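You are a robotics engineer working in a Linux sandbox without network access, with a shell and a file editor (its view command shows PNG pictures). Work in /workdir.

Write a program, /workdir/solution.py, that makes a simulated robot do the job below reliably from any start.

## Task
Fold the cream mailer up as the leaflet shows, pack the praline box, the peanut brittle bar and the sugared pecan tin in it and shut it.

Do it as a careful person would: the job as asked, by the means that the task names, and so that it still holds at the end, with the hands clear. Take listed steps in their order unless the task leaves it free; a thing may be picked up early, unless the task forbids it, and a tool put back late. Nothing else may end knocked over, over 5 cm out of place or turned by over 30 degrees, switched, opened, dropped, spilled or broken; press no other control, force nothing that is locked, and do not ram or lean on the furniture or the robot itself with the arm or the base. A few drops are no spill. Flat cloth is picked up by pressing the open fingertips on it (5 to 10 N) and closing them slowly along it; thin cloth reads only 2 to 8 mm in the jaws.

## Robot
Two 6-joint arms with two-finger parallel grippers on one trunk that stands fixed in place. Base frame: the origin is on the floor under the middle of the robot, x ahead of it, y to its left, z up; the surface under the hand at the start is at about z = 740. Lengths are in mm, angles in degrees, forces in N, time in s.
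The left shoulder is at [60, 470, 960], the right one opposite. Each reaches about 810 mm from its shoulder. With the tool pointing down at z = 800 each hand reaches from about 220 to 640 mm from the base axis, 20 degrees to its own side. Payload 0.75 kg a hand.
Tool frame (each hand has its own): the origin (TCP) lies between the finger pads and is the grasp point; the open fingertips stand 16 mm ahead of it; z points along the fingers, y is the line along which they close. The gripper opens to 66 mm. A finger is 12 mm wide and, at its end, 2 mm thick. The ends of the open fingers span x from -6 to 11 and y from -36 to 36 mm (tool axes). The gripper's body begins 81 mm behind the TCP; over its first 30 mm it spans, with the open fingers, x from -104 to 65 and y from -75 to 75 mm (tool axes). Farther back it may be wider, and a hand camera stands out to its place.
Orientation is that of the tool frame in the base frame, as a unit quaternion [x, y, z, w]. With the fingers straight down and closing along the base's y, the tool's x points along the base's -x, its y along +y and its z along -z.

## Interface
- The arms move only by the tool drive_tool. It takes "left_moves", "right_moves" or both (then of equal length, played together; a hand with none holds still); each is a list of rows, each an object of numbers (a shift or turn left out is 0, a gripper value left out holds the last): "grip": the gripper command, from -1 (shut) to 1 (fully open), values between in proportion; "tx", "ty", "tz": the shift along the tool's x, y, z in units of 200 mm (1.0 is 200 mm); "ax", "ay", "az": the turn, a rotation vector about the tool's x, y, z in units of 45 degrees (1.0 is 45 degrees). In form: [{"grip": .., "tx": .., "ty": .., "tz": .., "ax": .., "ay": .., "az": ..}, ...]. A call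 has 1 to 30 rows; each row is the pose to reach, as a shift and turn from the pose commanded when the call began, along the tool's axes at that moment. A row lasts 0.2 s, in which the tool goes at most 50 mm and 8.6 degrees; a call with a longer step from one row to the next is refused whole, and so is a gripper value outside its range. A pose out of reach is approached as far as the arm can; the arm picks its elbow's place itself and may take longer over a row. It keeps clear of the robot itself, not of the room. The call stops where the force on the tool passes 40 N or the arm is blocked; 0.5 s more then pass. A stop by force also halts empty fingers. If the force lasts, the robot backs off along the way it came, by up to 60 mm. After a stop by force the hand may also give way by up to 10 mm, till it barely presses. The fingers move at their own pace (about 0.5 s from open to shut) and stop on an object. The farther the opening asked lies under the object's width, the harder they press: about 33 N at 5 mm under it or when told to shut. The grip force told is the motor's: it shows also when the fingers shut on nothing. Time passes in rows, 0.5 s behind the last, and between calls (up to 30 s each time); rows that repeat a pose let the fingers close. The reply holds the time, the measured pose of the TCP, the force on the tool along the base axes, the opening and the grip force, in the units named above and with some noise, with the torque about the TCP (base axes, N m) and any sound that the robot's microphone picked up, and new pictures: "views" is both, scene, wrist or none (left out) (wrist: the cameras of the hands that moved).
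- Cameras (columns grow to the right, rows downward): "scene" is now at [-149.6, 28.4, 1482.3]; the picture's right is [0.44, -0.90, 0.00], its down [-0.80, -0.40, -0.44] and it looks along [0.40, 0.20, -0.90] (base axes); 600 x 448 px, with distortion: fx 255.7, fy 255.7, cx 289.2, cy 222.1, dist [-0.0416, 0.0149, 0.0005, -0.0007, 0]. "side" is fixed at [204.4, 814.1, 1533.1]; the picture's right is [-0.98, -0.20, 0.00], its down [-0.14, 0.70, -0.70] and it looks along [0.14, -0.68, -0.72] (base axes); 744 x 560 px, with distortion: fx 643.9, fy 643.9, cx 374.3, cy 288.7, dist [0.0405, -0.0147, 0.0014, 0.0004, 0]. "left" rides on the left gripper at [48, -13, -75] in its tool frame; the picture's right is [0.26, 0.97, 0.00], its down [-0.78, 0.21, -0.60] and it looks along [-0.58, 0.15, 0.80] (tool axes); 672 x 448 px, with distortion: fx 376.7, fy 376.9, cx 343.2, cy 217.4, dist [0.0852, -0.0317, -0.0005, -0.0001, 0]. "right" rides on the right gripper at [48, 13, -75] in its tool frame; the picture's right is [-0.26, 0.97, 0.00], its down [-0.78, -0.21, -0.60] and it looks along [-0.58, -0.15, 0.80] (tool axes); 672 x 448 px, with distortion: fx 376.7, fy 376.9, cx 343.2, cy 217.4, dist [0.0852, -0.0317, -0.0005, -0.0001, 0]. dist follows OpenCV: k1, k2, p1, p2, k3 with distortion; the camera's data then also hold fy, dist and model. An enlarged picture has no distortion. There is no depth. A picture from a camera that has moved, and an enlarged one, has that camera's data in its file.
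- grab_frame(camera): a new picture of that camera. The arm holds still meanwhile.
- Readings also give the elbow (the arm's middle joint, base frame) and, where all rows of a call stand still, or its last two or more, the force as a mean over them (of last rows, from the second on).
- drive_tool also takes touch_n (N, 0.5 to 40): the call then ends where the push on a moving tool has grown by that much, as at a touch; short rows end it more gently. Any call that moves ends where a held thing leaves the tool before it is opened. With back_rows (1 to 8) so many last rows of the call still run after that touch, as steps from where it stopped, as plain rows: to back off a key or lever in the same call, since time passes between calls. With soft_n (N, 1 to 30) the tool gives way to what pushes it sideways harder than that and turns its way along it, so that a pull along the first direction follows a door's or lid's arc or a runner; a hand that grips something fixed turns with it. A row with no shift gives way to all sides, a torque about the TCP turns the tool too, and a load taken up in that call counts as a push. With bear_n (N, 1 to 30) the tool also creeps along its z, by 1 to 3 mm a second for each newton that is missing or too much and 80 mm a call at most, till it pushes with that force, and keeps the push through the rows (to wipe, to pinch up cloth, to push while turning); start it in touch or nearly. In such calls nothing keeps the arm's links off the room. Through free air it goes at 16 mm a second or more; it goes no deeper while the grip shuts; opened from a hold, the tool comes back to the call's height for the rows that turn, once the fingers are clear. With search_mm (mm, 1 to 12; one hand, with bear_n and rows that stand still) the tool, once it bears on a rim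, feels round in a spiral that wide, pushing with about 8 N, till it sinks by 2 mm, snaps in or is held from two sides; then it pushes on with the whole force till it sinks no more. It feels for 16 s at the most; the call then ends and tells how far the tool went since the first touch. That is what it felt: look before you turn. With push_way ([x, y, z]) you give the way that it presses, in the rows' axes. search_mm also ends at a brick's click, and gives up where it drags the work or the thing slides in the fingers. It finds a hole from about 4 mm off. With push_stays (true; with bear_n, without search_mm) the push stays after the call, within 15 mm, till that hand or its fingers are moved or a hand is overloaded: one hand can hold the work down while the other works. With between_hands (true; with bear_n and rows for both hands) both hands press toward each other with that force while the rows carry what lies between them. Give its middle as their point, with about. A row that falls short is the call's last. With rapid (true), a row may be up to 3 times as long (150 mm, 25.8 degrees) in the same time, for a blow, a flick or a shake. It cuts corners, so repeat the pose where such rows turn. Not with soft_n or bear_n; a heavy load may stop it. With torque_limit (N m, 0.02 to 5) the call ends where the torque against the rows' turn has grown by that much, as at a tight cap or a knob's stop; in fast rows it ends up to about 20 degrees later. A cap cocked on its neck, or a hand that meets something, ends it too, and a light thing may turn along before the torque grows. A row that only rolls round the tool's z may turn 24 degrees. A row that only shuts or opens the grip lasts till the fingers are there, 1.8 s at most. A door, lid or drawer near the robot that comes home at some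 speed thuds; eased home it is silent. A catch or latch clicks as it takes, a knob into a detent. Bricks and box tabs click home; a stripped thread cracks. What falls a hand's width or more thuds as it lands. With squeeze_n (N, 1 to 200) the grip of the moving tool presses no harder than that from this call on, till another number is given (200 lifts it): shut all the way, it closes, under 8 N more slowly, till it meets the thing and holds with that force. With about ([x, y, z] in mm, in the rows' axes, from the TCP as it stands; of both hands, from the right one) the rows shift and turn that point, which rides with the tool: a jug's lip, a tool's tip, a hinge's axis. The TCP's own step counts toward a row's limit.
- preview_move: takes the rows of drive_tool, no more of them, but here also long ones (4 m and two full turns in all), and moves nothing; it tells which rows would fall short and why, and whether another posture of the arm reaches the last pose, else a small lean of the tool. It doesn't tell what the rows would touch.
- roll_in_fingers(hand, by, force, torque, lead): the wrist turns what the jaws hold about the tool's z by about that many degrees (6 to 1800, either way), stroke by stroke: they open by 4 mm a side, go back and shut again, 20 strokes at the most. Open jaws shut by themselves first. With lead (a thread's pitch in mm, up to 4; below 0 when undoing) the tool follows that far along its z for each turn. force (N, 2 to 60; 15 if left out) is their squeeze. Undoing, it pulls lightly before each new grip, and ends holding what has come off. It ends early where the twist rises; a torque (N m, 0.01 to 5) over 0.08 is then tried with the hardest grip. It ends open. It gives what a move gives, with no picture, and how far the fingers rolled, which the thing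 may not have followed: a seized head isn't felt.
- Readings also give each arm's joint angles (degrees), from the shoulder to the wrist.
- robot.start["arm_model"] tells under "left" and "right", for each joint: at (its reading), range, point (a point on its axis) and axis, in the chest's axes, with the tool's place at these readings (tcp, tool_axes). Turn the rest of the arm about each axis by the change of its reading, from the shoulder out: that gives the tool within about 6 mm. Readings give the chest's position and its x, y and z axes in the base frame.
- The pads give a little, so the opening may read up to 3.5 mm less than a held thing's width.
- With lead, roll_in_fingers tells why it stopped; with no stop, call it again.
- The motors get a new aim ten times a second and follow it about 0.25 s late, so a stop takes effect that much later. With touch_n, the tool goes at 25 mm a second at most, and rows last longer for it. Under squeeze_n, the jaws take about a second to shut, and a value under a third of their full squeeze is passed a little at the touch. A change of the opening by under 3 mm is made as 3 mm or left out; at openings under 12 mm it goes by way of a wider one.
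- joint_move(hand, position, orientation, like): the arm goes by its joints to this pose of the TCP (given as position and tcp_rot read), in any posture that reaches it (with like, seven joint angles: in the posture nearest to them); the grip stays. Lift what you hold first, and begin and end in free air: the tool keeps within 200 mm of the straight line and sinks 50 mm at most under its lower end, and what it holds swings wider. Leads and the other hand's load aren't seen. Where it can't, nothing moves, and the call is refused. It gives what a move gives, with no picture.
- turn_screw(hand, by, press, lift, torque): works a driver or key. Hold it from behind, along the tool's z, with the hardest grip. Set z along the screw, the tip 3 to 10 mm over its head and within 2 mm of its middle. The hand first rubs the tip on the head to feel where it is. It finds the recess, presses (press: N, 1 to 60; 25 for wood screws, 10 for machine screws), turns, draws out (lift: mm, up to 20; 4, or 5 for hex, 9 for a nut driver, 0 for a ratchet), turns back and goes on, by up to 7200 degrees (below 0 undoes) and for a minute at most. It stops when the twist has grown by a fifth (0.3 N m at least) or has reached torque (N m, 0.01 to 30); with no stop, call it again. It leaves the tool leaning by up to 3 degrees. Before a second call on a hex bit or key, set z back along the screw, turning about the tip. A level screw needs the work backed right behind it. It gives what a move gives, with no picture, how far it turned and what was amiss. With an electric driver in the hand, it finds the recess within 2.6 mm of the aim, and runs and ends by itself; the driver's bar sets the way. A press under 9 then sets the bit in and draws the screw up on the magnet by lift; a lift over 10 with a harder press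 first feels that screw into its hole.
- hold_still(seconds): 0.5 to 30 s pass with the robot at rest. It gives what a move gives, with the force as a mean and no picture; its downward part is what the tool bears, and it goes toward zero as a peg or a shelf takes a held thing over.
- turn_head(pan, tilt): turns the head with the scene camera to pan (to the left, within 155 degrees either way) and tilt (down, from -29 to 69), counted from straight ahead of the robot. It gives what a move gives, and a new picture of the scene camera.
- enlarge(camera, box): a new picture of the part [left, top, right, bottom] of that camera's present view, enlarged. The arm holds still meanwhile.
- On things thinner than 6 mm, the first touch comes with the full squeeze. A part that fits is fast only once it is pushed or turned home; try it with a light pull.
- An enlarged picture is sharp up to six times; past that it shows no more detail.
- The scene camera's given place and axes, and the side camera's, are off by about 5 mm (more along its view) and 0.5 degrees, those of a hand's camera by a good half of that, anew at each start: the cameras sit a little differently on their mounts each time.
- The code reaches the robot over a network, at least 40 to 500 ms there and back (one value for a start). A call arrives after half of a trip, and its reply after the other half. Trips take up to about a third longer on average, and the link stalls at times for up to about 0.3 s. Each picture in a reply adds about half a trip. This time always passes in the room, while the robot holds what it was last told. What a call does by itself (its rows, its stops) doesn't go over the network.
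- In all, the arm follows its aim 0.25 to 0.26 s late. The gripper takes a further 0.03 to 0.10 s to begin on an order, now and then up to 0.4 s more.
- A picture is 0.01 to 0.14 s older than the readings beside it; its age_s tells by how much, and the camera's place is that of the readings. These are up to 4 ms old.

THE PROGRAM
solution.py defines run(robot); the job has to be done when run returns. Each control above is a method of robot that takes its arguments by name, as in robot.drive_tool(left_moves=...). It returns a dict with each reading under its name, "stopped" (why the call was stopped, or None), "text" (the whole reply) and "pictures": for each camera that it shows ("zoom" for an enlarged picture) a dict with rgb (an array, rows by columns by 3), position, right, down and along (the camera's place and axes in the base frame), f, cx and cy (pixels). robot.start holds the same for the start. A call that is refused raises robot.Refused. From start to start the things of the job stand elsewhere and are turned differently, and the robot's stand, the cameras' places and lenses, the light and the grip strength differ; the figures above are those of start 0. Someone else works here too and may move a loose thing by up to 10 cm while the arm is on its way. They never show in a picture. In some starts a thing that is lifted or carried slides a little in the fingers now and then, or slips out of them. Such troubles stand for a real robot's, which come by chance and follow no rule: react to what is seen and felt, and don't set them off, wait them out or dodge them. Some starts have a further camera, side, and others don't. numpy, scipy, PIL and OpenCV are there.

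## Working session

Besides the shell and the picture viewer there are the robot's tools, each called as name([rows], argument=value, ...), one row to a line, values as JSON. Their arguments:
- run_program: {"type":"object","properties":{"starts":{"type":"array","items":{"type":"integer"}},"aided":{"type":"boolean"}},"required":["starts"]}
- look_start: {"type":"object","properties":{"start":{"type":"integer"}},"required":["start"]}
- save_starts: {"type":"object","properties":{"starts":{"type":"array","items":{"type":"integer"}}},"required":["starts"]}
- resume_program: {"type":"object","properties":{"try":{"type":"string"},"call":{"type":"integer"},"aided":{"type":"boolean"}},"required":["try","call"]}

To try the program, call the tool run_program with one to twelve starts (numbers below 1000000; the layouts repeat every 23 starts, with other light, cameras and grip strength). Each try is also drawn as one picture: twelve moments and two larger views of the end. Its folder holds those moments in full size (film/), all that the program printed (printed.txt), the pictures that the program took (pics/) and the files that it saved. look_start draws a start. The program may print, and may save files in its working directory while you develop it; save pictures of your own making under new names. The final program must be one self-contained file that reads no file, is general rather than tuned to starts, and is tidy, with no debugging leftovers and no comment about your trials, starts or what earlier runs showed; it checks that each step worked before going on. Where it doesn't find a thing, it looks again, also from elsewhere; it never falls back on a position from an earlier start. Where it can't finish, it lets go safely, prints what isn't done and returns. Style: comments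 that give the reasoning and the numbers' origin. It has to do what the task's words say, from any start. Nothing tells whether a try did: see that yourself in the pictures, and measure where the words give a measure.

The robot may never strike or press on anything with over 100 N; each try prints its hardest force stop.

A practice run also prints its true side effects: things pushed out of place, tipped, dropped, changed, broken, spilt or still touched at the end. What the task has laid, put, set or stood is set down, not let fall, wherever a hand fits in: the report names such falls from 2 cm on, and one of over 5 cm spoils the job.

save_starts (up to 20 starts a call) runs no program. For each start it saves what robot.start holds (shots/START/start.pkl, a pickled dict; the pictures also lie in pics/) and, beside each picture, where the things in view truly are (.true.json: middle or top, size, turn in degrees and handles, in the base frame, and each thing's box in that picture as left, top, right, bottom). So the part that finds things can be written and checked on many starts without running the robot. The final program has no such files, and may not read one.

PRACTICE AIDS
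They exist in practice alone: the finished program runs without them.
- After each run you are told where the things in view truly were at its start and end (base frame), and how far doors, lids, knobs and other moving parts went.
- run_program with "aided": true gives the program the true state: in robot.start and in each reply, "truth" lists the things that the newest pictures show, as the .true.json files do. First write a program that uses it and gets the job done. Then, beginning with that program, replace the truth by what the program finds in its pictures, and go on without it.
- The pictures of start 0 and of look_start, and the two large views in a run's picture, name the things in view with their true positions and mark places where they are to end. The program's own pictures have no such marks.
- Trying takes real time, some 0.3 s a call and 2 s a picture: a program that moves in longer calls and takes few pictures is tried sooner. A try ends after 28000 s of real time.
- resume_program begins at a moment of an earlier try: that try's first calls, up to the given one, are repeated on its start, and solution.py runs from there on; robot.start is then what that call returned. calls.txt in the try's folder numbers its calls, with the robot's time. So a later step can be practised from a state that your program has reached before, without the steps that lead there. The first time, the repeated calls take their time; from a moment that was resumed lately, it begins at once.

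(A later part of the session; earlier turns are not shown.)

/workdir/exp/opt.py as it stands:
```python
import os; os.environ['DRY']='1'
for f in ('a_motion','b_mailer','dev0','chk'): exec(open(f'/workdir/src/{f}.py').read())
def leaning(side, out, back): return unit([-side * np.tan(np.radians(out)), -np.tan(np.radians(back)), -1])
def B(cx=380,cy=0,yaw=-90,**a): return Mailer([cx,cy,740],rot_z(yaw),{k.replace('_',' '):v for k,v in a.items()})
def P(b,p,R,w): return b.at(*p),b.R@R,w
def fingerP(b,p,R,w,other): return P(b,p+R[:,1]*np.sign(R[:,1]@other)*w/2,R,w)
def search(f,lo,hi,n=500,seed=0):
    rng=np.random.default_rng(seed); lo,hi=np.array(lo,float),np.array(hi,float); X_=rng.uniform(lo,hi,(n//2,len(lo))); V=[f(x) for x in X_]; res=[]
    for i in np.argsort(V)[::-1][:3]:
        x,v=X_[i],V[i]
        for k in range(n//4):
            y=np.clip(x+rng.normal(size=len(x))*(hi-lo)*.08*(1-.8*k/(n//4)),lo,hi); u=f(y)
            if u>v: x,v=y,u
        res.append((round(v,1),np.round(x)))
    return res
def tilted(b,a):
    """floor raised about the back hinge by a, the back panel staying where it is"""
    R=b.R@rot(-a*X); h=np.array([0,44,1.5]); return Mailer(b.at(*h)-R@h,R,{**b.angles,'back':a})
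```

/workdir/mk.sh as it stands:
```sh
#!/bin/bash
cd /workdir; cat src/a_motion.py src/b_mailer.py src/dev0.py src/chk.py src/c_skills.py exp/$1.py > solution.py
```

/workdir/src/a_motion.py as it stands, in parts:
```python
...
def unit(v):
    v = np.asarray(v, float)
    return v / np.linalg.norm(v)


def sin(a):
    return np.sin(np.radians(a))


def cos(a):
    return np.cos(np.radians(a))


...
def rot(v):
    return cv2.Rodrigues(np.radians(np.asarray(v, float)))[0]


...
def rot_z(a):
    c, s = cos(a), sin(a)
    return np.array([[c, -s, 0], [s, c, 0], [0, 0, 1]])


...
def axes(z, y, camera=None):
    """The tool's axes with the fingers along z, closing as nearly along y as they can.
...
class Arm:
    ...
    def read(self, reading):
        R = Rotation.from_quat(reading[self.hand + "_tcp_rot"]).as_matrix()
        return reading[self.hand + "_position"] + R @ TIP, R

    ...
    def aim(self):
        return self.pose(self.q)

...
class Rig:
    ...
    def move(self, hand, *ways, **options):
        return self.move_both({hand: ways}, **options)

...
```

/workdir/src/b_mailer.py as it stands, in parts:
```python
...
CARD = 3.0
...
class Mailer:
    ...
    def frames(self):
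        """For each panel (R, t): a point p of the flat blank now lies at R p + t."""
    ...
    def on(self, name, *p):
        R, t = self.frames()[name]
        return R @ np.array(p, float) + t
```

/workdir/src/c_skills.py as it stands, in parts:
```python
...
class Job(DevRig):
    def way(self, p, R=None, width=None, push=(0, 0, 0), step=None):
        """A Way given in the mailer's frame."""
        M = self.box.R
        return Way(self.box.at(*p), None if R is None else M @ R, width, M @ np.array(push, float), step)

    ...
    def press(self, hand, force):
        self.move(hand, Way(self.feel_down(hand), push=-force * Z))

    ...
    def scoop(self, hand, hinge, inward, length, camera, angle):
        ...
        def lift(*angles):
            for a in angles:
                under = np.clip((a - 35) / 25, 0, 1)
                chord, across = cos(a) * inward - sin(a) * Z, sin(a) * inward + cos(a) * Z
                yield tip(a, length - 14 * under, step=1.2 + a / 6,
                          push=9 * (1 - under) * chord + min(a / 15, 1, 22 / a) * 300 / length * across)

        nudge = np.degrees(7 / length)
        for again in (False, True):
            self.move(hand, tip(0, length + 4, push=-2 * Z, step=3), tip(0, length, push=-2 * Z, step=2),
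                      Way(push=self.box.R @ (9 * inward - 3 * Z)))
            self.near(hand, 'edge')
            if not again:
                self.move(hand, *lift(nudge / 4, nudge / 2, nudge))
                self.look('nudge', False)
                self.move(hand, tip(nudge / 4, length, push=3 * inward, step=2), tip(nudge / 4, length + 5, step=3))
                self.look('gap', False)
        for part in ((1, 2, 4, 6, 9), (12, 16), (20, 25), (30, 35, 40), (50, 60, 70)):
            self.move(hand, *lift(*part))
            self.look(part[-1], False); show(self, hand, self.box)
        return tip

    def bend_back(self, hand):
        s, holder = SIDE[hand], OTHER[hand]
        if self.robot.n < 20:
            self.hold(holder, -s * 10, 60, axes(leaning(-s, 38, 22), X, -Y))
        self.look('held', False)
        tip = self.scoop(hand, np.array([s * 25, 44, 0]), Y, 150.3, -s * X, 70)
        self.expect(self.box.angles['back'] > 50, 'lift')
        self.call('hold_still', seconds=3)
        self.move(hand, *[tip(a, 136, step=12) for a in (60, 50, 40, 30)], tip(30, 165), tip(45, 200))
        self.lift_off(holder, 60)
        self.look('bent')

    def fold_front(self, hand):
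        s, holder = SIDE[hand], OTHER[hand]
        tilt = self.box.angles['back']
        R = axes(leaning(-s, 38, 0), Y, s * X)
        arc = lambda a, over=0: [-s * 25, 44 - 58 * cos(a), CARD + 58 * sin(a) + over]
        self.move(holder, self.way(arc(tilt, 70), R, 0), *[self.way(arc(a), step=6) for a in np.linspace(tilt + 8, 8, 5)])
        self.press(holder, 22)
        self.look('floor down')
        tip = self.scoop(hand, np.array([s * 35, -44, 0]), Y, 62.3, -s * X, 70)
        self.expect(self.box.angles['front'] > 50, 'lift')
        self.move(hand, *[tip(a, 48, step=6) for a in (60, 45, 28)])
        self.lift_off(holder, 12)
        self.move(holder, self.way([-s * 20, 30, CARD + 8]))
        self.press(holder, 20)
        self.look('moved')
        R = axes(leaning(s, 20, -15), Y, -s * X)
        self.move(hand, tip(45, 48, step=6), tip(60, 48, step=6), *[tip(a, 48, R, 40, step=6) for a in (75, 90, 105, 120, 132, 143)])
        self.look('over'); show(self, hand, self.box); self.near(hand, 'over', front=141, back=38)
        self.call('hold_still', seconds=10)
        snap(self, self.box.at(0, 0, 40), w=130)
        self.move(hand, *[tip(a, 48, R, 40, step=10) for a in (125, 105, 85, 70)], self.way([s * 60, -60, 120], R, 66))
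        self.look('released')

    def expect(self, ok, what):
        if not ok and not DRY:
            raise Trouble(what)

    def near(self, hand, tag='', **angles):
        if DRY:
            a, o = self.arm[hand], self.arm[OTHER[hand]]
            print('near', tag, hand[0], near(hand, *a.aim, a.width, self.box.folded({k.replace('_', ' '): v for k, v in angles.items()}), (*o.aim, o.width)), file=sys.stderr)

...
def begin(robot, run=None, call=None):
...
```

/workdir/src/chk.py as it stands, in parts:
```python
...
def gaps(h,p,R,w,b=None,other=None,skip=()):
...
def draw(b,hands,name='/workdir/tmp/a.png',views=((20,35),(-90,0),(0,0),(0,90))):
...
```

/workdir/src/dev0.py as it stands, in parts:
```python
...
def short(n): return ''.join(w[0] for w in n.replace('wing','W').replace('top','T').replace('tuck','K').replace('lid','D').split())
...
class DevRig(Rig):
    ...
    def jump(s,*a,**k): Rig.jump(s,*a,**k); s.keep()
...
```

resume_program(try="026_start4", call=22, aided=true)

```text
start 4: the program crashed; ended at 88 s after 59 calls; force stops 0; side effects: gift box is still touched; picture: runs/028_start4/film.png
truly, at the start (base frame, mm): cream mailer middle [353.0, -24.0, 741.0], turned -94.0 degrees; praline box middle [559.0, 249.0, 748.0], turned 8.0 degrees; cream mailer inside top [357.0, -25.0, 743.0], turned -94.0 degrees; peanut brittle bar middle [391.0, -324.0, 748.0], turned 33.0 degrees; sugared pecan tin middle [629.0, -235.0, 748.0], turned 49.0 degrees; cream mailer right outer wall middle [345.0, -149.0, 741.0], turned to -0.0 degrees (shut 90.0, open 0.0); cream mailer right wall top middle [343.0, -184.0, 741.0], turned to -0.0 degrees (shut 90.0, open 0.0); cream mailer right front ear middle [273.0, -128.0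, 741.0], turned to -0.0 degrees (shut 90.0, open 0.0); cream mailer right inner wall middle [341.0, -218.0, 741.0], turned to -0.0 degrees (shut 90.0, open 0.0); cream mailer right back ear middle [420.0, -138.0, 741.0], turned to 0.0 degrees (shut 90.0, open 0.0); cream mailer left front ear middle [287.0, 89.0, 741.0], turned to -0.0 degrees (shut 90.0, open 0.0); cream mailer front wall middle [278.0, -20.0, 741.0], turned to -0.0 degrees (shut 90.0, open 0.0); cream mailer left outer wall middle [361.0, 100.0, 741.0], turned to -0.0 degrees (shut 90.0, open 0.0); cream mailer left wall top middle [363.0, 135.0, 741.0], turned to -0.0 degrees (shut 90.0, open 0.0); cream mailer back wall middle [429.0, -29.0, 741.0], turned to -0.0 degrees (shut 90.0, open 0.0); cream mailer left inner wall middle [366.0, 169.0, 741.0], turned to -0.0 degrees (shut 90.0, open 0.0)
truly, at the end (base frame, mm): cream mailer middle [414.0, -9.0, 741.0], turned -104.0 degrees; praline box middle [559.0, 249.0, 748.0], turned 8.0 degrees; cream mailer inside top [417.0, -10.0, 743.0], turned -104.0 degrees; peanut brittle bar middle [391.0, -324.0, 748.0], turned 33.0 degrees; sugared pecan tin middle [629.0, -235.0, 748.0], turned 49.0 degrees; cream mailer front wall middle [341.0, 9.0, 744.0], turned to 5.3 degrees (shut 90.0, open 0.0); cream mailer right outer wall middle [383.0, -130.0, 742.0], turned to 0.1 degrees (shut 90.0, open 0.0); cream mailer right front ear middle [315.0, -97.0, 744.0], turned to 0.0 degrees (shut 90.0, open 0.0); cream mailer back wall middle [483.0, -27.0, 757.0], turned to 30.3 degrees (shut 90.0, open 0.0); cream mailer left front ear middle [369.0, 115.0, 744.0], turned to 0.0 degrees (shut 90.0, open 0.0); cream mailer right back ear middle [454.0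, -132.0, 757.0], turned to 0.0 degrees (shut 90.0, open 0.0); cream mailer left outer wall middle [444.0, 112.0, 742.0], turned to 0.0 degrees (shut 90.0, open 0.0); cream mailer right wall top middle [374.0, -164.0, 742.0], turned to -0.0 degrees (shut 90.0, open 0.0); cream mailer left back ear middle [508.0, 79.0, 757.0], turned to 0.0 degrees (shut 90.0, open 0.0); cream mailer left wall top middle [453.0, 146.0, 742.0], turned to 0.0 degrees (shut 90.0, open 0.0); cream mailer right inner wall middle [366.0, -197.0, 742.0], turned to -0.0 degrees (shut 90.0, open 0.0)
truly, parts that move: cream mailer right outer wall turns from 90 (shut) to 0 (open) degrees: -0 at the start, -0 to 3.1 on the way, 0.1 at the end; cream mailer right wall top turns from 90 (shut) to 0 (open) degrees: -0 at the start, -0 to -0 on the way, -0 at the end; cream mailer right front ear turns from 90 (shut) to 0 (open) degrees: -0 at the start, -0 to -0 on the way, 0 at the end; cream mailer right inner wall turns from 90 (shut) to 0 (open) degrees: -0 at the start, -0 to -0 on the way, -0 at the end; cream mailer right back ear turns from 90 (shut) to 0 (open) degrees: 0 at the start, 0 to 0.1 on the way, 0 at the end; cream mailer left front ear turns from 90 (shut) to 0 (open) degrees: -0 at the start, -0 to -0 on the way, 0 at the end; cream mailer front wall turns from 90 (shut) to 0 (open) degrees: -0 at the start, -0 to 21.5 on the way, 5.3 at the end; cream mailer left outer wall turns from 90 (shut) to 0 (open) degrees: -0 at the start, -0 to 2.6 on the way, 0 at the end
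  #22 held t23 [394.5  -2.8] -93.4  
z 0.1
  #30 nudge t33 [395.1  -3. ] -93.4 tilt2 b=2
  #32 gap t35 [395.1  -3. ] -93.4 tilt1 
  #36 9 t40 [395.9  -3. ] -93.6 tilt8 b=8 f=3 lo=1 ro=1
  #36  l [-23.8 -74.1  30.8] err [ 0.9 -0.8 -1.3] F [-1. -7. -4.] w 65.9
  #38 16 t42 [396.7  -2.9] -93.6 tilt13 b=13 f=6 lo=2 ro=2
  #38  l [-23.6 -70.3  48.8] err [ 1.3 -1.5 -1.2] F [ 0. -7. -4.] w 65.9
  #40 25 t44 [398.7  -3.1] -93.5 tilt22 b=22 f=7 lo=2 ro=3
  #40  l [-24.1 -62.2  71.4] err [ 1.1 -1.7 -0.7] F [-2. -7. -3.] w 65.9
  #42 40 t46 [404.   -3.5] -93.6 tilt36 b=36 f=7 lo=3 ro=3
  #42  l [-23.  -41.6 101. ] err [ 2.  -4.1 -2.3] F [ -7. -10.   2.] w 65.9
  #44 70 t48 [422.   -4.5] -93.9 tilt67 b=66 f=7 lo=3 ro=3
  #44  l [-21.3  23.8 136.7] err [ 3.5 -4.7  0.1] F [-7. -9. -2.] w 65.9
  #50 bent t57 [402.1  -3.7] -93.7 tilt33 b=32 f=1 lo=1 ro=1
  #59 floor down t68 [396.6  -1.1] -94.0  b=31 f=1
z -0.0
  #67 nudge t76 [399.   -2.6] -95.4  b=31 f=6
  #69 gap t78 [399.2  -2.8] -95.5  b=31 f=1
  #73 9 t82 [402.   -4.1] -97.0  b=31 f=9
  #73  l [-35.4 -75.3  17.1] err [-1.4  2.2 -1.2] F [-2. -5. -5.] w 65.9
  #75 16 t83 [406.   -5.8] -99.2  b=30 f=14
  #75  l [-35.6 -74.4  22.8] err [-2.2  3.2 -2.9] F [-1. -6. -8.] w 65.9
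  #77 25 t85 [410.4  -7.8] -101.9  b=30 f=22
  #77  l [-35.3 -72.1  31.6] err [-2.6  2.8 -3.3] F [ 0. -6. -7.] w 65.9
  #79 40 t86 [413.6  -9.2] -104.3  b=30 f=5
  #79  l [-40.7 -51.9  47.8] err [-7.5 10.6  1. ] F [-5. -5.  2.] w 65.9
  #81 70 t88 [413.6  -9.2] -104.3  b=30 f=5
  #81  l [-36.1 -25.4  56. ] err [-1.1  3.3  2.1] F [-5. -6.  1.] w 65.9
Traceback (most recent call last):
  File "solution.py", line 634, in run
    g.fold_front('left')
    ~~~~~~~~~~~~^^^^^^^^
  File "solution.py", line 587, in fold_front
    self.expect(self.box.angles['front'] > 50, 'lift')
    ~~~~~~~~~~~^^^^^^^^^^^^^^^^^^^^^^^^^^^^^^^^^^^^^^^
  File "solution.py", line 603, in expect
    raise Trouble(what)
<run_path>.Trouble: lift
```

```bash
cd /workdir
cat > tmp/o1.py <<'E'
exec(open('/workdir/exp/opt.py').read())
for cam in (X,-X):
  for xl,xr,out in ((-30,15,38),(-22,15,40),(-22,10,45)):
    print(cam,xl,xr,out)
    for fa in (0,35,70):
        b=B(395,front=fa,back=32); RL=axes(leaning(-1,0,-15),Y,cam); r=62 if fa<40 else 48
        L=fingerP(b,np.array([xl,-44-r*cos(fa),r*sin(fa)]),RL,66,Y); H=P(b,[xr,3,3],axes(leaning(1,out,0),Y,-X),66)
        print('  ',fa,near('right',*H,b,L,10,skip=(('t','floor'),)),'|',near('left',*L,b,H,10,skip=('front',)))
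E
python3 tmp/o1.py
```

```text
[1. 0. 0.] -30 15 38
   0 t-1/f 8, f+1/b 7, t+1/b 3 | room 5
   35 f-1/f 10, t-1/f 7, f+1/b 7, t+1/b 3 | room 8
   70 rail/f 4, rail/rfe 5, cam/other 5, f-1/f -4, f-1/rfe 1, t-1/f 5, f+1/b 7, t+1/b 3 | cam/other 5
[1. 0. 0.] -22 15 40
   0 f-1/other 9, t-1/f 8, f+1/b 6, t+1/b 2 | cam/other 9, room 5
   35 f-1/f 9, t-1/f 7, f+1/b 6, t+1/b 2 | room 8
   70 rail/f 3, rail/rfe 2, cam/other 6, f-1/f -5, f-1/rfe 0, t-1/f 5, f+1/b 6, t+1/b 2 | cam/other 6
[1. 0. 0.] -22 10 45
   0 dummy/table 3, dummy/rT 9, dummy/ri 0, f-1/f 8, t-1/f 6, f+1/b 4, t+1/b 2 | room 5
   35 dummy/table 3, dummy/rT 9, dummy/ri 0, f-1/f 7, t-1/f 6, f+1/b 4, t+1/b 2 | room 8
   70 rail/f 2, rail/rfe -3, dummy/table 3, dummy/rT 9, dummy/ri 0, cam/other 9, f-1/f -7, f-1/rfe -2, t-1/f 4, f+1/b 4, t+1/b 2 | cam/other 9
[-1. -0. -0.] -30 15 38
   0 t-1/f 8, f+1/b 7, t+1/b 3 | 
   35 f-1/f 10, t-1/f 7, f+1/b 7, t+1/b 3 | 
   70 rail/f 4, rail/rfe 5, f-1/f -4, f-1/rfe 1, t-1/f 5, f+1/b 7, t+1/b 3 | 
[-1. -0. -0.] -22 15 40
   0 t-1/f 8, f+1/b 6, t+1/b 2 | 
   35 f-1/f 9, t-1/f 7, f+1/b 6, t+1/b 2 | 
   70 rail/f 3, rail/rfe 2, f-1/f -5, f-1/rfe 0, t-1/f 5, f+1/b 6, t+1/b 2 | 
[-1. -0. -0.] -22 10 45
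   0 dummy/table 3, dummy/rT 9, dummy/ri 0, f-1/f 8, t-1/f 6, f+1/b 4, t+1/b 2 | 
   35 dummy/table 3, dummy/rT 9, dummy/ri 0, f-1/f 7, t-1/f 6, f+1/b 4, t+1/b 2 | 
   70 rail/f 2, rail/rfe -3, dummy/table 3, dummy/rT 9, dummy/ri 0, f-1/f -7, f-1/rfe -2, t-1/f 4, f+1/b 4, t+1/b 2 | 
```

```bash
cd /workdir; python3 - <<'E'
s=open('src/c_skills.py').read()
s=s.replace("push=9 * (1 - under) * chord + min(a / 15, 1, 22 / a) * 300 / length * across","push=6.5 * (1 - under) * chord + min(a / 15, 1, 22 / a) * 280 / length * across")
s=s.replace("(9 * inward - 3 * Z)","(7.5 * inward - 3 * Z)")
s=s.replace("""(30, 35, 40), (50, 60, 70)):
            self.move(hand, *lift(*part))""","""(30, 35, 40), range(50, angle + 1, 10)):
            self.move(hand, *lift(*part))""")
s=s.replace("np.array([s * 35, -44, 0]), Y, 62.3, -s * X, 70)","np.array([s * 22, -44, 0]), Y, 62.3, s * X, 60)")
s=s.replace("np.array([s * 25, 44, 0]), Y, 150.3, -s * X, 70)","np.array([s * 22, 44, 0]), Y, 150.3, s * X, 70)")
s=s.replace("""        arc = lambda a, over=0: [-s * 25, 44 - 58 * cos(a), CARD + 58 * sin(a) + over]
        self.move(holder, self.way(arc(tilt, 70), R, 0), *[self.way(arc(a), step=6) for a in np.linspace(tilt + 8, 8, 5)])
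        self.press(holder, 22)""","""        arc = lambda a, over=0: [-s * 12, 77 - 74 * cos(a), CARD + 74 * sin(a) + over]
        self.move(holder, self.way(arc(tilt, 70), R, 66), *[self.way(arc(a), step=6) for a in np.linspace(tilt + 8, 6, 5)])
        self.press(holder, 26)""")
s=s.replace("for a in (60, 45, 28)])","for a in (45, 22)])")
s=s.replace("self.way([-s * 20, 30, CARD + 8]))","self.way([-s * 20, 30, CARD + 8], width=0))")
s=s.replace("R = axes(leaning(s, 20, -15), Y, -s * X)","R = axes(leaning(s, 20, -15), Y, s * X)")
s=s.replace("self.expect(self.box.angles['front'] > 50","self.expect(self.box.angles['front'] > 40")
open('src/c_skills.py','w').write(s)
E
cat > exp/e15.py <<'E'
def run(robot):
    g=begin(robot,28,50)
    g.move('left',g.way([-40,-140,140],axes(leaning(-1,0,-15),Y,X)))
    p=g.arm['left'].aim[0]; g.jump('left',p+[0,150,50],g.box.R@axes(leaning(-1,0,-15),Y,-X))
    g.fold_front('left')
E
./mk.sh e15
```

```text
(no output)
```

resume_program(try="028_start4", call=28, aided=true)

```text
start 4: the program crashed; ended at 31 s after 1 calls; force stops 0; side effects: gift box front is still touched; gift box back is still touched; picture: runs/029_start4/film.png
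truly, at the start (base frame, mm): cream mailer middle [353.0, -24.0, 741.0], turned -94.0 degrees; praline box middle [559.0, 249.0, 748.0], turned 8.0 degrees; cream mailer inside top [357.0, -25.0, 743.0], turned -94.0 degrees; peanut brittle bar middle [391.0, -324.0, 748.0], turned 33.0 degrees; sugared pecan tin middle [629.0, -235.0, 748.0], turned 49.0 degrees; cream mailer right outer wall middle [345.0, -149.0, 741.0], turned to -0.0 degrees (shut 90.0, open 0.0); cream mailer right wall top middle [343.0, -184.0, 741.0], turned to -0.0 degrees (shut 90.0, open 0.0); cream mailer right front ear middle [273.0, -128.0, 741.0], turned to -0.0 degrees (shut 90.0, open 0.0); cream mailer right inner wall middle [341.0, -218.0, 741.0], turned to -0.0 degrees (shut 90.0, open 0.0); cream mailer right back ear middle [420.0, -138.0, 741.0], turned to 0.0 degrees (shut 90.0, open 0.0); cream mailer left front ear middle [287.0, 89.0, 741.0], turned to -0.0 degrees (shut 90.0, open 0.0); cream mailer front wall middle [278.0, -20.0, 741.0], turned to -0.0 degrees (shut 90.0, open 0.0); cream mailer left outer wall middle [361.0, 100.0, 741.0], turned to -0.0 degrees (shut 90.0, open 0.0); cream mailer left wall top middle [363.0, 135.0, 741.0], turned to -0.0 degrees (shut 90.0, open 0.0); cream mailer back wall middle [429.0, -29.0, 741.0], turned to -0.0 degrees (shut 90.0, open 0.0); cream mailer left inner wall middle [366.0, 169.0, 741.0], turned to -0.0 degrees (shut 90.0, open 0.0)
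truly, at the end (base frame, mm): cream mailer middle [395.0, -3.0, 742.0], turned -93.0 degrees; praline box middle [559.0, 249.0, 748.0], turned 8.0 degrees; peanut brittle bar middle [391.0, -324.0, 748.0], turned 33.0 degrees; sugared pecan tin middle [629.0, -235.0, 748.0], turned 49.0 degrees; cream mailer back wall middle [470.0, -7.0, 741.0], turned to 0.2 degrees (shut 90.0, open 0.0); cream mailer front wall middle [320.0, 2.0, 742.0], turned to -0.0 degrees (shut 90.0, open 0.0); cream mailer left front ear middle [327.0, 110.0, 742.0], turned to 0.0 degrees (shut 90.0, open 0.0); cream mailer lid middle [544.0, -12.0, 741.0], turned to 0.0 degrees (shut 90.0, open 0.0); cream mailer right back ear middle [462.0, -116.0, 742.0], turned to 0.0 degrees (shut 90.0, open 0.0); cream mailer right outer wall middle [387.0, -128.0, 742.0], turned to 0.0 degrees (shut 90.0, open 0.0); cream mailer left outer wall middle [402.0, 122.0, 742.0], turned to 0.0 degrees (shut 90.0, open 0.0); cream mailer left back ear middle [475.0, 101.0, 742.0], turned to 0.0 degrees (shut 90.0, open 0.0); cream mailer right front ear middle [314.0, -107.0, 742.0], turned to 0.0 degrees (shut 90.0, open 0.0); cream mailer left lid wing middle [549.0, 93.0, 742.0], turned to 0.0 degrees (shut 90.0, open 0.0); cream mailer tuck flap middle [614.0, -16.0, 742.0], turned to 0.0 degrees (shut 90.0, open 0.0); cream mailer right wall top middle [385.0, -162.0, 742.0], turned to -0.0 degrees (shut 90.0, open 0.0)
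truly, parts that move: cream mailer right outer wall turns from 90 (shut) to 0 (open) degrees: -0 at the start, -0 to -0 on the way, 0 at the end; cream mailer right wall top turns from 90 (shut) to 0 (open) degrees: -0 at the start, -0 to -0 on the way, -0 at the end; cream mailer right front ear turns from 90 (shut) to 0 (open) degrees: -0 at the start, -0 to -0 on the way, 0 at the end; cream mailer right inner wall turns from 90 (shut) to 0 (open) degrees: -0 at the start, -0 to -0 on the way, -0 at the end; cream mailer right back ear turns from 90 (shut) to 0 (open) degrees: 0 at the start, 0 to 0 on the way, 0 at the end; cream mailer left front ear turns from 90 (shut) to 0 (open) degrees: -0 at the start, -0 to -0 on the way, 0 at the end; cream mailer front wall turns from 90 (shut) to 0 (open) degrees: -0 at the start, -0 to -0 on the way, -0 at the end; cream mailer left outer wall turns from 90 (shut) to 0 (open) degrees: -0 at the start, -0 to -0 on the way, 0 at the end
Traceback (most recent call last):
  File "solution.py", line 633, in run
    g.move('left',g.way([-40,-140,140],axes(leaning(-1,0,-15),Y,X)))
    ~~~~~~^^^^^^^^^^^^^^^^^^^^^^^^^^^^^^^^^^^^^^^^^^^^^^^^^^^^^^^^^^
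  File "solution.py", line 244, in move
    return self.move_both({hand: ways}, **options)
           ~~~~~~~~~~~~~~^^^^^^^^^^^^^^^^^^^^^^^^^
  File "solution.py", line 258, in move_both
    raise Trouble(verdict)
<run_path>.Trouble: left hand would fall short: row 3 (row 3: the arm would meet the robot's body; short by 18.0 mm and 0.0 degrees; no clear posture reaches the last pose from here; it does with the tool turned by [1.0, 15.0, 0.0] degrees about the base axes)
```

```bash
cd /workdir; sed -n '1,2p;20,25p;49,51p' runs/028_start4/calls.txt | cut -c1-100; ls runs/028_start4/pics
```

```text
1 1.9 s joint_move
2 3.3 s joint_move
20 21.4 s drive_tool
21 21.6 s preview_move
22 22.9 s drive_tool
23 23.1 s preview_move
24 27.5 s drive_tool
25 27.6 s preview_move
49 56.7 s drive_tool
50 56.8 s grab_frame
51 57.0 s preview_move
060_scene.json
060_scene.png
070_scene.json
070_scene.png
```

resume_program(try="028_start4", call=50, aided=true)

```text
start 4: the program ran to its end; ended at 121 s after 53 calls; force stops 0; side effects: gift box is still touched; picture: runs/030_start4/film.png
truly, at the start (base frame, mm): cream mailer middle [353.0, -24.0, 741.0], turned -94.0 degrees; praline box middle [559.0, 249.0, 748.0], turned 8.0 degrees; cream mailer inside top [357.0, -25.0, 743.0], turned -94.0 degrees; peanut brittle bar middle [391.0, -324.0, 748.0], turned 33.0 degrees; sugared pecan tin middle [629.0, -235.0, 748.0], turned 49.0 degrees; cream mailer right outer wall middle [345.0, -149.0, 741.0], turned to -0.0 degrees (shut 90.0, open 0.0); cream mailer right wall top middle [343.0, -184.0, 741.0], turned to -0.0 degrees (shut 90.0, open 0.0); cream mailer right front ear middle [273.0, -128.0, 741.0], turned to -0.0 degrees (shut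 90.0, open 0.0); cream mailer right inner wall middle [341.0, -218.0, 741.0], turned to -0.0 degrees (shut 90.0, open 0.0); cream mailer right back ear middle [420.0, -138.0, 741.0], turned to 0.0 degrees (shut 90.0, open 0.0); cream mailer left front ear middle [287.0, 89.0, 741.0], turned to -0.0 degrees (shut 90.0, open 0.0); cream mailer front wall middle [278.0, -20.0, 741.0], turned to -0.0 degrees (shut 90.0, open 0.0); cream mailer left outer wall middle [361.0, 100.0, 741.0], turned to -0.0 degrees (shut 90.0, open 0.0); cream mailer left wall top middle [363.0, 135.0, 741.0], turned to -0.0 degrees (shut 90.0, open 0.0); cream mailer back wall middle [429.0, -29.0, 741.0], turned to -0.0 degrees (shut 90.0, open 0.0); cream mailer left inner wall middle [366.0, 169.0, 741.0], turned to -0.0 degrees (shut 90.0, open 0.0)
truly, at the end (base frame, mm): cream mailer middle [419.0, -6.0, 741.0], turned -101.0 degrees; praline box middle [559.0, 249.0, 748.0], turned 8.0 degrees; cream mailer inside top [423.0, -6.0, 743.0], turned -101.0 degrees; peanut brittle bar middle [391.0, -324.0, 748.0], turned 33.0 degrees; sugared pecan tin middle [629.0, -235.0, 748.0], turned 49.0 degrees; cream mailer back wall middle [489.0, -20.0, 757.0], turned to 30.3 degrees (shut 90.0, open 0.0); cream mailer front wall middle [368.0, 5.0, 772.0], turned to 75.0 degrees (shut 90.0, open 0.0); cream mailer right back ear middle [466.0, -126.0, 757.0], turned to 0.0 degrees (shut 90.0, open 0.0); cream mailer right outer wall middle [394.0, -128.0, 742.0], turned to 0.5 degrees (shut 90.0, open 0.0); cream mailer right front ear middle [347.0, -102.0, 770.0], turned to 0.0 degrees (shut 90.0, open 0.0); cream mailer left front ear middle [389.0, 111.0, 770.0], turned to 0.0 degrees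 (shut 90.0, open 0.0); cream mailer lid middle [551.0, -32.0, 795.0], turned to -0.1 degrees (shut 90.0, open 0.0); cream mailer right wall top middle [387.0, -162.0, 742.0], turned to -0.0 degrees (shut 90.0, open 0.0); cream mailer right lid wing middle [530.0, -134.0, 794.0], turned to 0.1 degrees (shut 90.0, open 0.0); cream mailer left back ear middle [508.0, 88.0, 757.0], turned to 0.0 degrees (shut 90.0, open 0.0); cream mailer left outer wall middle [443.0, 117.0, 742.0], turned to 0.6 degrees (shut 90.0, open 0.0)
truly, parts that move: cream mailer right outer wall turns from 90 (shut) to 0 (open) degrees: -0 at the start, -0 to 3.1 on the way, 0.5 at the end; cream mailer right wall top turns from 90 (shut) to 0 (open) degrees: -0 at the start, -0 to -0 on the way, -0 at the end; cream mailer right front ear turns from 90 (shut) to 0 (open) degrees: -0 at the start, -0 to -0 on the way, 0 at the end; cream mailer right inner wall turns from 90 (shut) to 0 (open) degrees: -0 at the start, -0 to -0 on the way, -0 at the end; cream mailer right back ear turns from 90 (shut) to 0 (open) degrees: 0 at the start, 0 to 0.1 on the way, 0 at the end; cream mailer left front ear turns from 90 (shut) to 0 (open) degrees: -0 at the start, -0 to -0 on the way, 0 at the end; cream mailer front wall turns from 90 (shut) to 0 (open) degrees: -0 at the start, -0 to 127.4 on the way, 75 at the end; cream mailer left outer wall turns from 90 (shut) to 0 (open) degrees: -0 at the start, -0 to 2.6 on the way, 0.6 at the end
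  #62 floor down t73 [396.   -1.6] -93.9  b=31 f=1 lo=1 ro=1
z -0.1
  #70 nudge t82 [396.   -1.8] -93.8  b=31 f=6 lo=1 ro=1
  #72 gap t83 [396.3  -2. ] -94.0  b=31 f=1 ro=1
  #76 9 t87 [396.4  -2.1] -93.9  b=31 f=8 ro=1
  #76  l [-22.  -75.2  16.2] err [ 0.1 -1.5 -2.1] F [-1. -6. -5.] w 65.9
  #78 16 t89 [396.4  -2. ] -94.0  b=31 f=15 ro=1
  #78  l [-21.8 -74.1  23.4] err [ 0.2 -2.1 -2.3] F [-1. -6. -7.] w 65.9
  #80 25 t90 [396.4  -2. ] -93.9  b=31 f=22 ro=1
  #80  l [-21.5 -71.6  31.3] err [ 0.6 -3.  -3.6] F [-1. -7. -7.] w 65.9
  #82 40 t91 [396.4  -2.1] -93.9  b=31 f=32 ro=1
  #82  l [-21.5 -66.8  40.9] err [ 0.6 -9.1 -5.9] F [-10. -11.   0.] w 65.9
  #84 60 t93 [399.  -4.] -94.2  b=31 f=48
  #84  l [-15.6 -54.6  50.5] err [  7.9 -15.5   0.2] F [ -9. -12.   4.] w 65.9
  #95 moved t101 [407.5  -4. ] -96.9  b=30 f=22
  #98 over t107 [418.5  -5.6] -101.2  b=30 f=125 lo=1
  #98  l [-11.8  -4.6  40.7] err [12.3 -5.4  7.2] F [-3. -8.  6.] w 40.3
  #103 released t121 [418.6  -5.5] -101.3  b=30 f=75 lo=1
```

```bash
cd /workdir
cat > tmp/o1.py <<'E'
exec(open('/workdir/exp/opt.py').read())
W=dict(front=84,back=84)
def hold(x): return axes(leaning(-1,x[2],x[3]),rot_z(x[4])@Y)
def score(x,show=False):
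    b=B(390,**W,left_front_ear=84,left_back_ear=84); H=P(b,[x[0],x[1],3],hold(x),0); m=99
    for p,w,out in (([48+26,0,70],52,0),([85,0,35],25,0),([60,0,105],0,12)):
        O=P(b,p,axes(leaning(1,out,-5),X,Y),w)
        g=gaps('left',*H,b,O,skip=(('t','floor'),)); m=min(m,min(g.values()))
        if show: print(near('left',*H,b,O,14),'|',near('right',*O,b,H,12))
    if show: draw(b,[H,O])
    return m
r=search(score,[-45,-25,10,-20,-180],[10,20,40,10,180],240); print(r); score(r[0][1],True)
for name,sy in (('back',1),('front',-1)):
    def pose(x,a):
        b=B(390,**W,**{f'right_{name}_ear':a}); n=f'right {name} ear'; F=b.frames()[n]
        p=b.on(n,120,sy*60,-5); t=a/141
        z=rot_z(x[1]+t*(x[2]-x[1]))@leaning(1,x[0],0); y=rot(z*x[3])@unit(np.cross(z,Z))
        return b,(p,b.R@axes(z,y),0),n
    def score(x,show=False):
        m=99
        for a in (0,45,90,141):
            b,H,n=pose(x,a); g=gaps('right',*H,b,skip=(('t',n),)); g={k:v+(8 if k.endswith('/'+short(n)) else 0) for k,v in g.items()}; m=min(m,min(g.values()))
            if show: print(a,near('right',*H,b,None,14))
        return m
    r=search(score,[25,-30,-40,-180],[55,30,40,180],240); print(name,r); score(max(r,key=lambda v:v[0])[1],True)
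E
time python3 tmp/o1.py
```

```text
[(np.float64(-3.3), array([-13., -15.,  34.,  -5., 179.])), (np.float64(1.7), array([-34.,  16.,  13., -19., -37.])), (np.float64(1.1), array([-17., -14.,  30.,  -3., -89.]))]
rail/f 4, rail/b 10, rail/D -2, rail/lfe 7, rail/lbe 11, rail/lW -3, body/f 14, body/lfe 12, f-1/lfe 11, f-1/lbe 12, f+1/f -3, f+1/lfe 3 | cam/K 5
rail/f 4, rail/b 10, rail/D -2, rail/lfe 7, rail/lbe 11, rail/lW -3, body/f 14, body/lfe 12, f-1/lfe 11, f-1/lbe 12, f+1/f -3, f+1/lfe 3 | cam/D 1, cam/K 6, cam/rW 1
rail/f 4, rail/b 10, rail/D -2, rail/lfe 7, rail/lbe 11, rail/lW -3, body/f 14, body/lfe 12, f-1/lfe 11, f-1/lbe 12, f+1/f -3, f+1/lfe 3 | cam/K 8
back [(np.float64(12.0), array([ 52.,  12., -21., 100.])), (np.float64(11.4), array([  51.,    4.,  -18., -107.])), (np.float64(11.0), array([ 52.,  -7., -32.,  67.]))]
0 f-1/rbe 4, t-1/rbe -4, f+1/rbe 13, t+1/ro 13, t+1/rbe -2
45 rail/rW 14, f-1/rbe 9, t-1/rbe 0, t+1/ro 14, t+1/rbe 1
90 t-1/rbe 2, t+1/rbe 4
141 f-1/rbe 11, f-1/rW 13, t-1/rbe 2, f+1/rfe 12, t+1/rbe 3
front [(np.float64(10.0), array([ 44., -11.,   8., -64.])), (np.float64(9.0), array([44., -5.,  0., 17.])), (np.float64(11.1), array([ 51.,   3.,   8., -68.]))]
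0 f-1/rfe 12, t-1/ro 11, t-1/rfe -2, f+1/rfe 3, t+1/ro 12, t+1/rfe -8
45 t-1/ro 13, t-1/rfe 2, f+1/rfe 9, t+1/rfe 1
90 t-1/rfe 4, t+1/rfe 3
141 f-1/f 11, f-1/rfe 10, t-1/f 11, t-1/rfe 1, f+1/rfe 8, t+1/rfe 0
real	0m17.621s
user	0m17.542s
sys	0m0.164s
```

```bash
cd /workdir; ls; wc -l src/*.py exp/*.py
```

```text
dry.py
exp
mk.sh
pics
runs
sheet.py
shots
solution.py
src
start0
tmp
  262 src/a_motion.py
   79 src/b_mailer.py
  155 src/c_skills.py
   47 src/chk.py
   87 src/dev0.py
   63 src/old_core.py
   24 exp/e1.py
   35 exp/e10.py
   23 exp/e11.py
    4 exp/e12.py
   10 exp/e13.py
   19 exp/e14.py
    5 exp/e15.py
   14 exp/e16.py
   27 exp/e2.py
   26 exp/e3.py
   24 exp/e4.py
   11 exp/e5.py
   12 exp/e6.py
   26 exp/e7.py
   14 exp/e8.py
   32 exp/e9.py
   41 exp/flat.py
   12 exp/give.py
   18 exp/opt.py
   14 exp/top.py
    8 exp/trace.py
 1092 total
```

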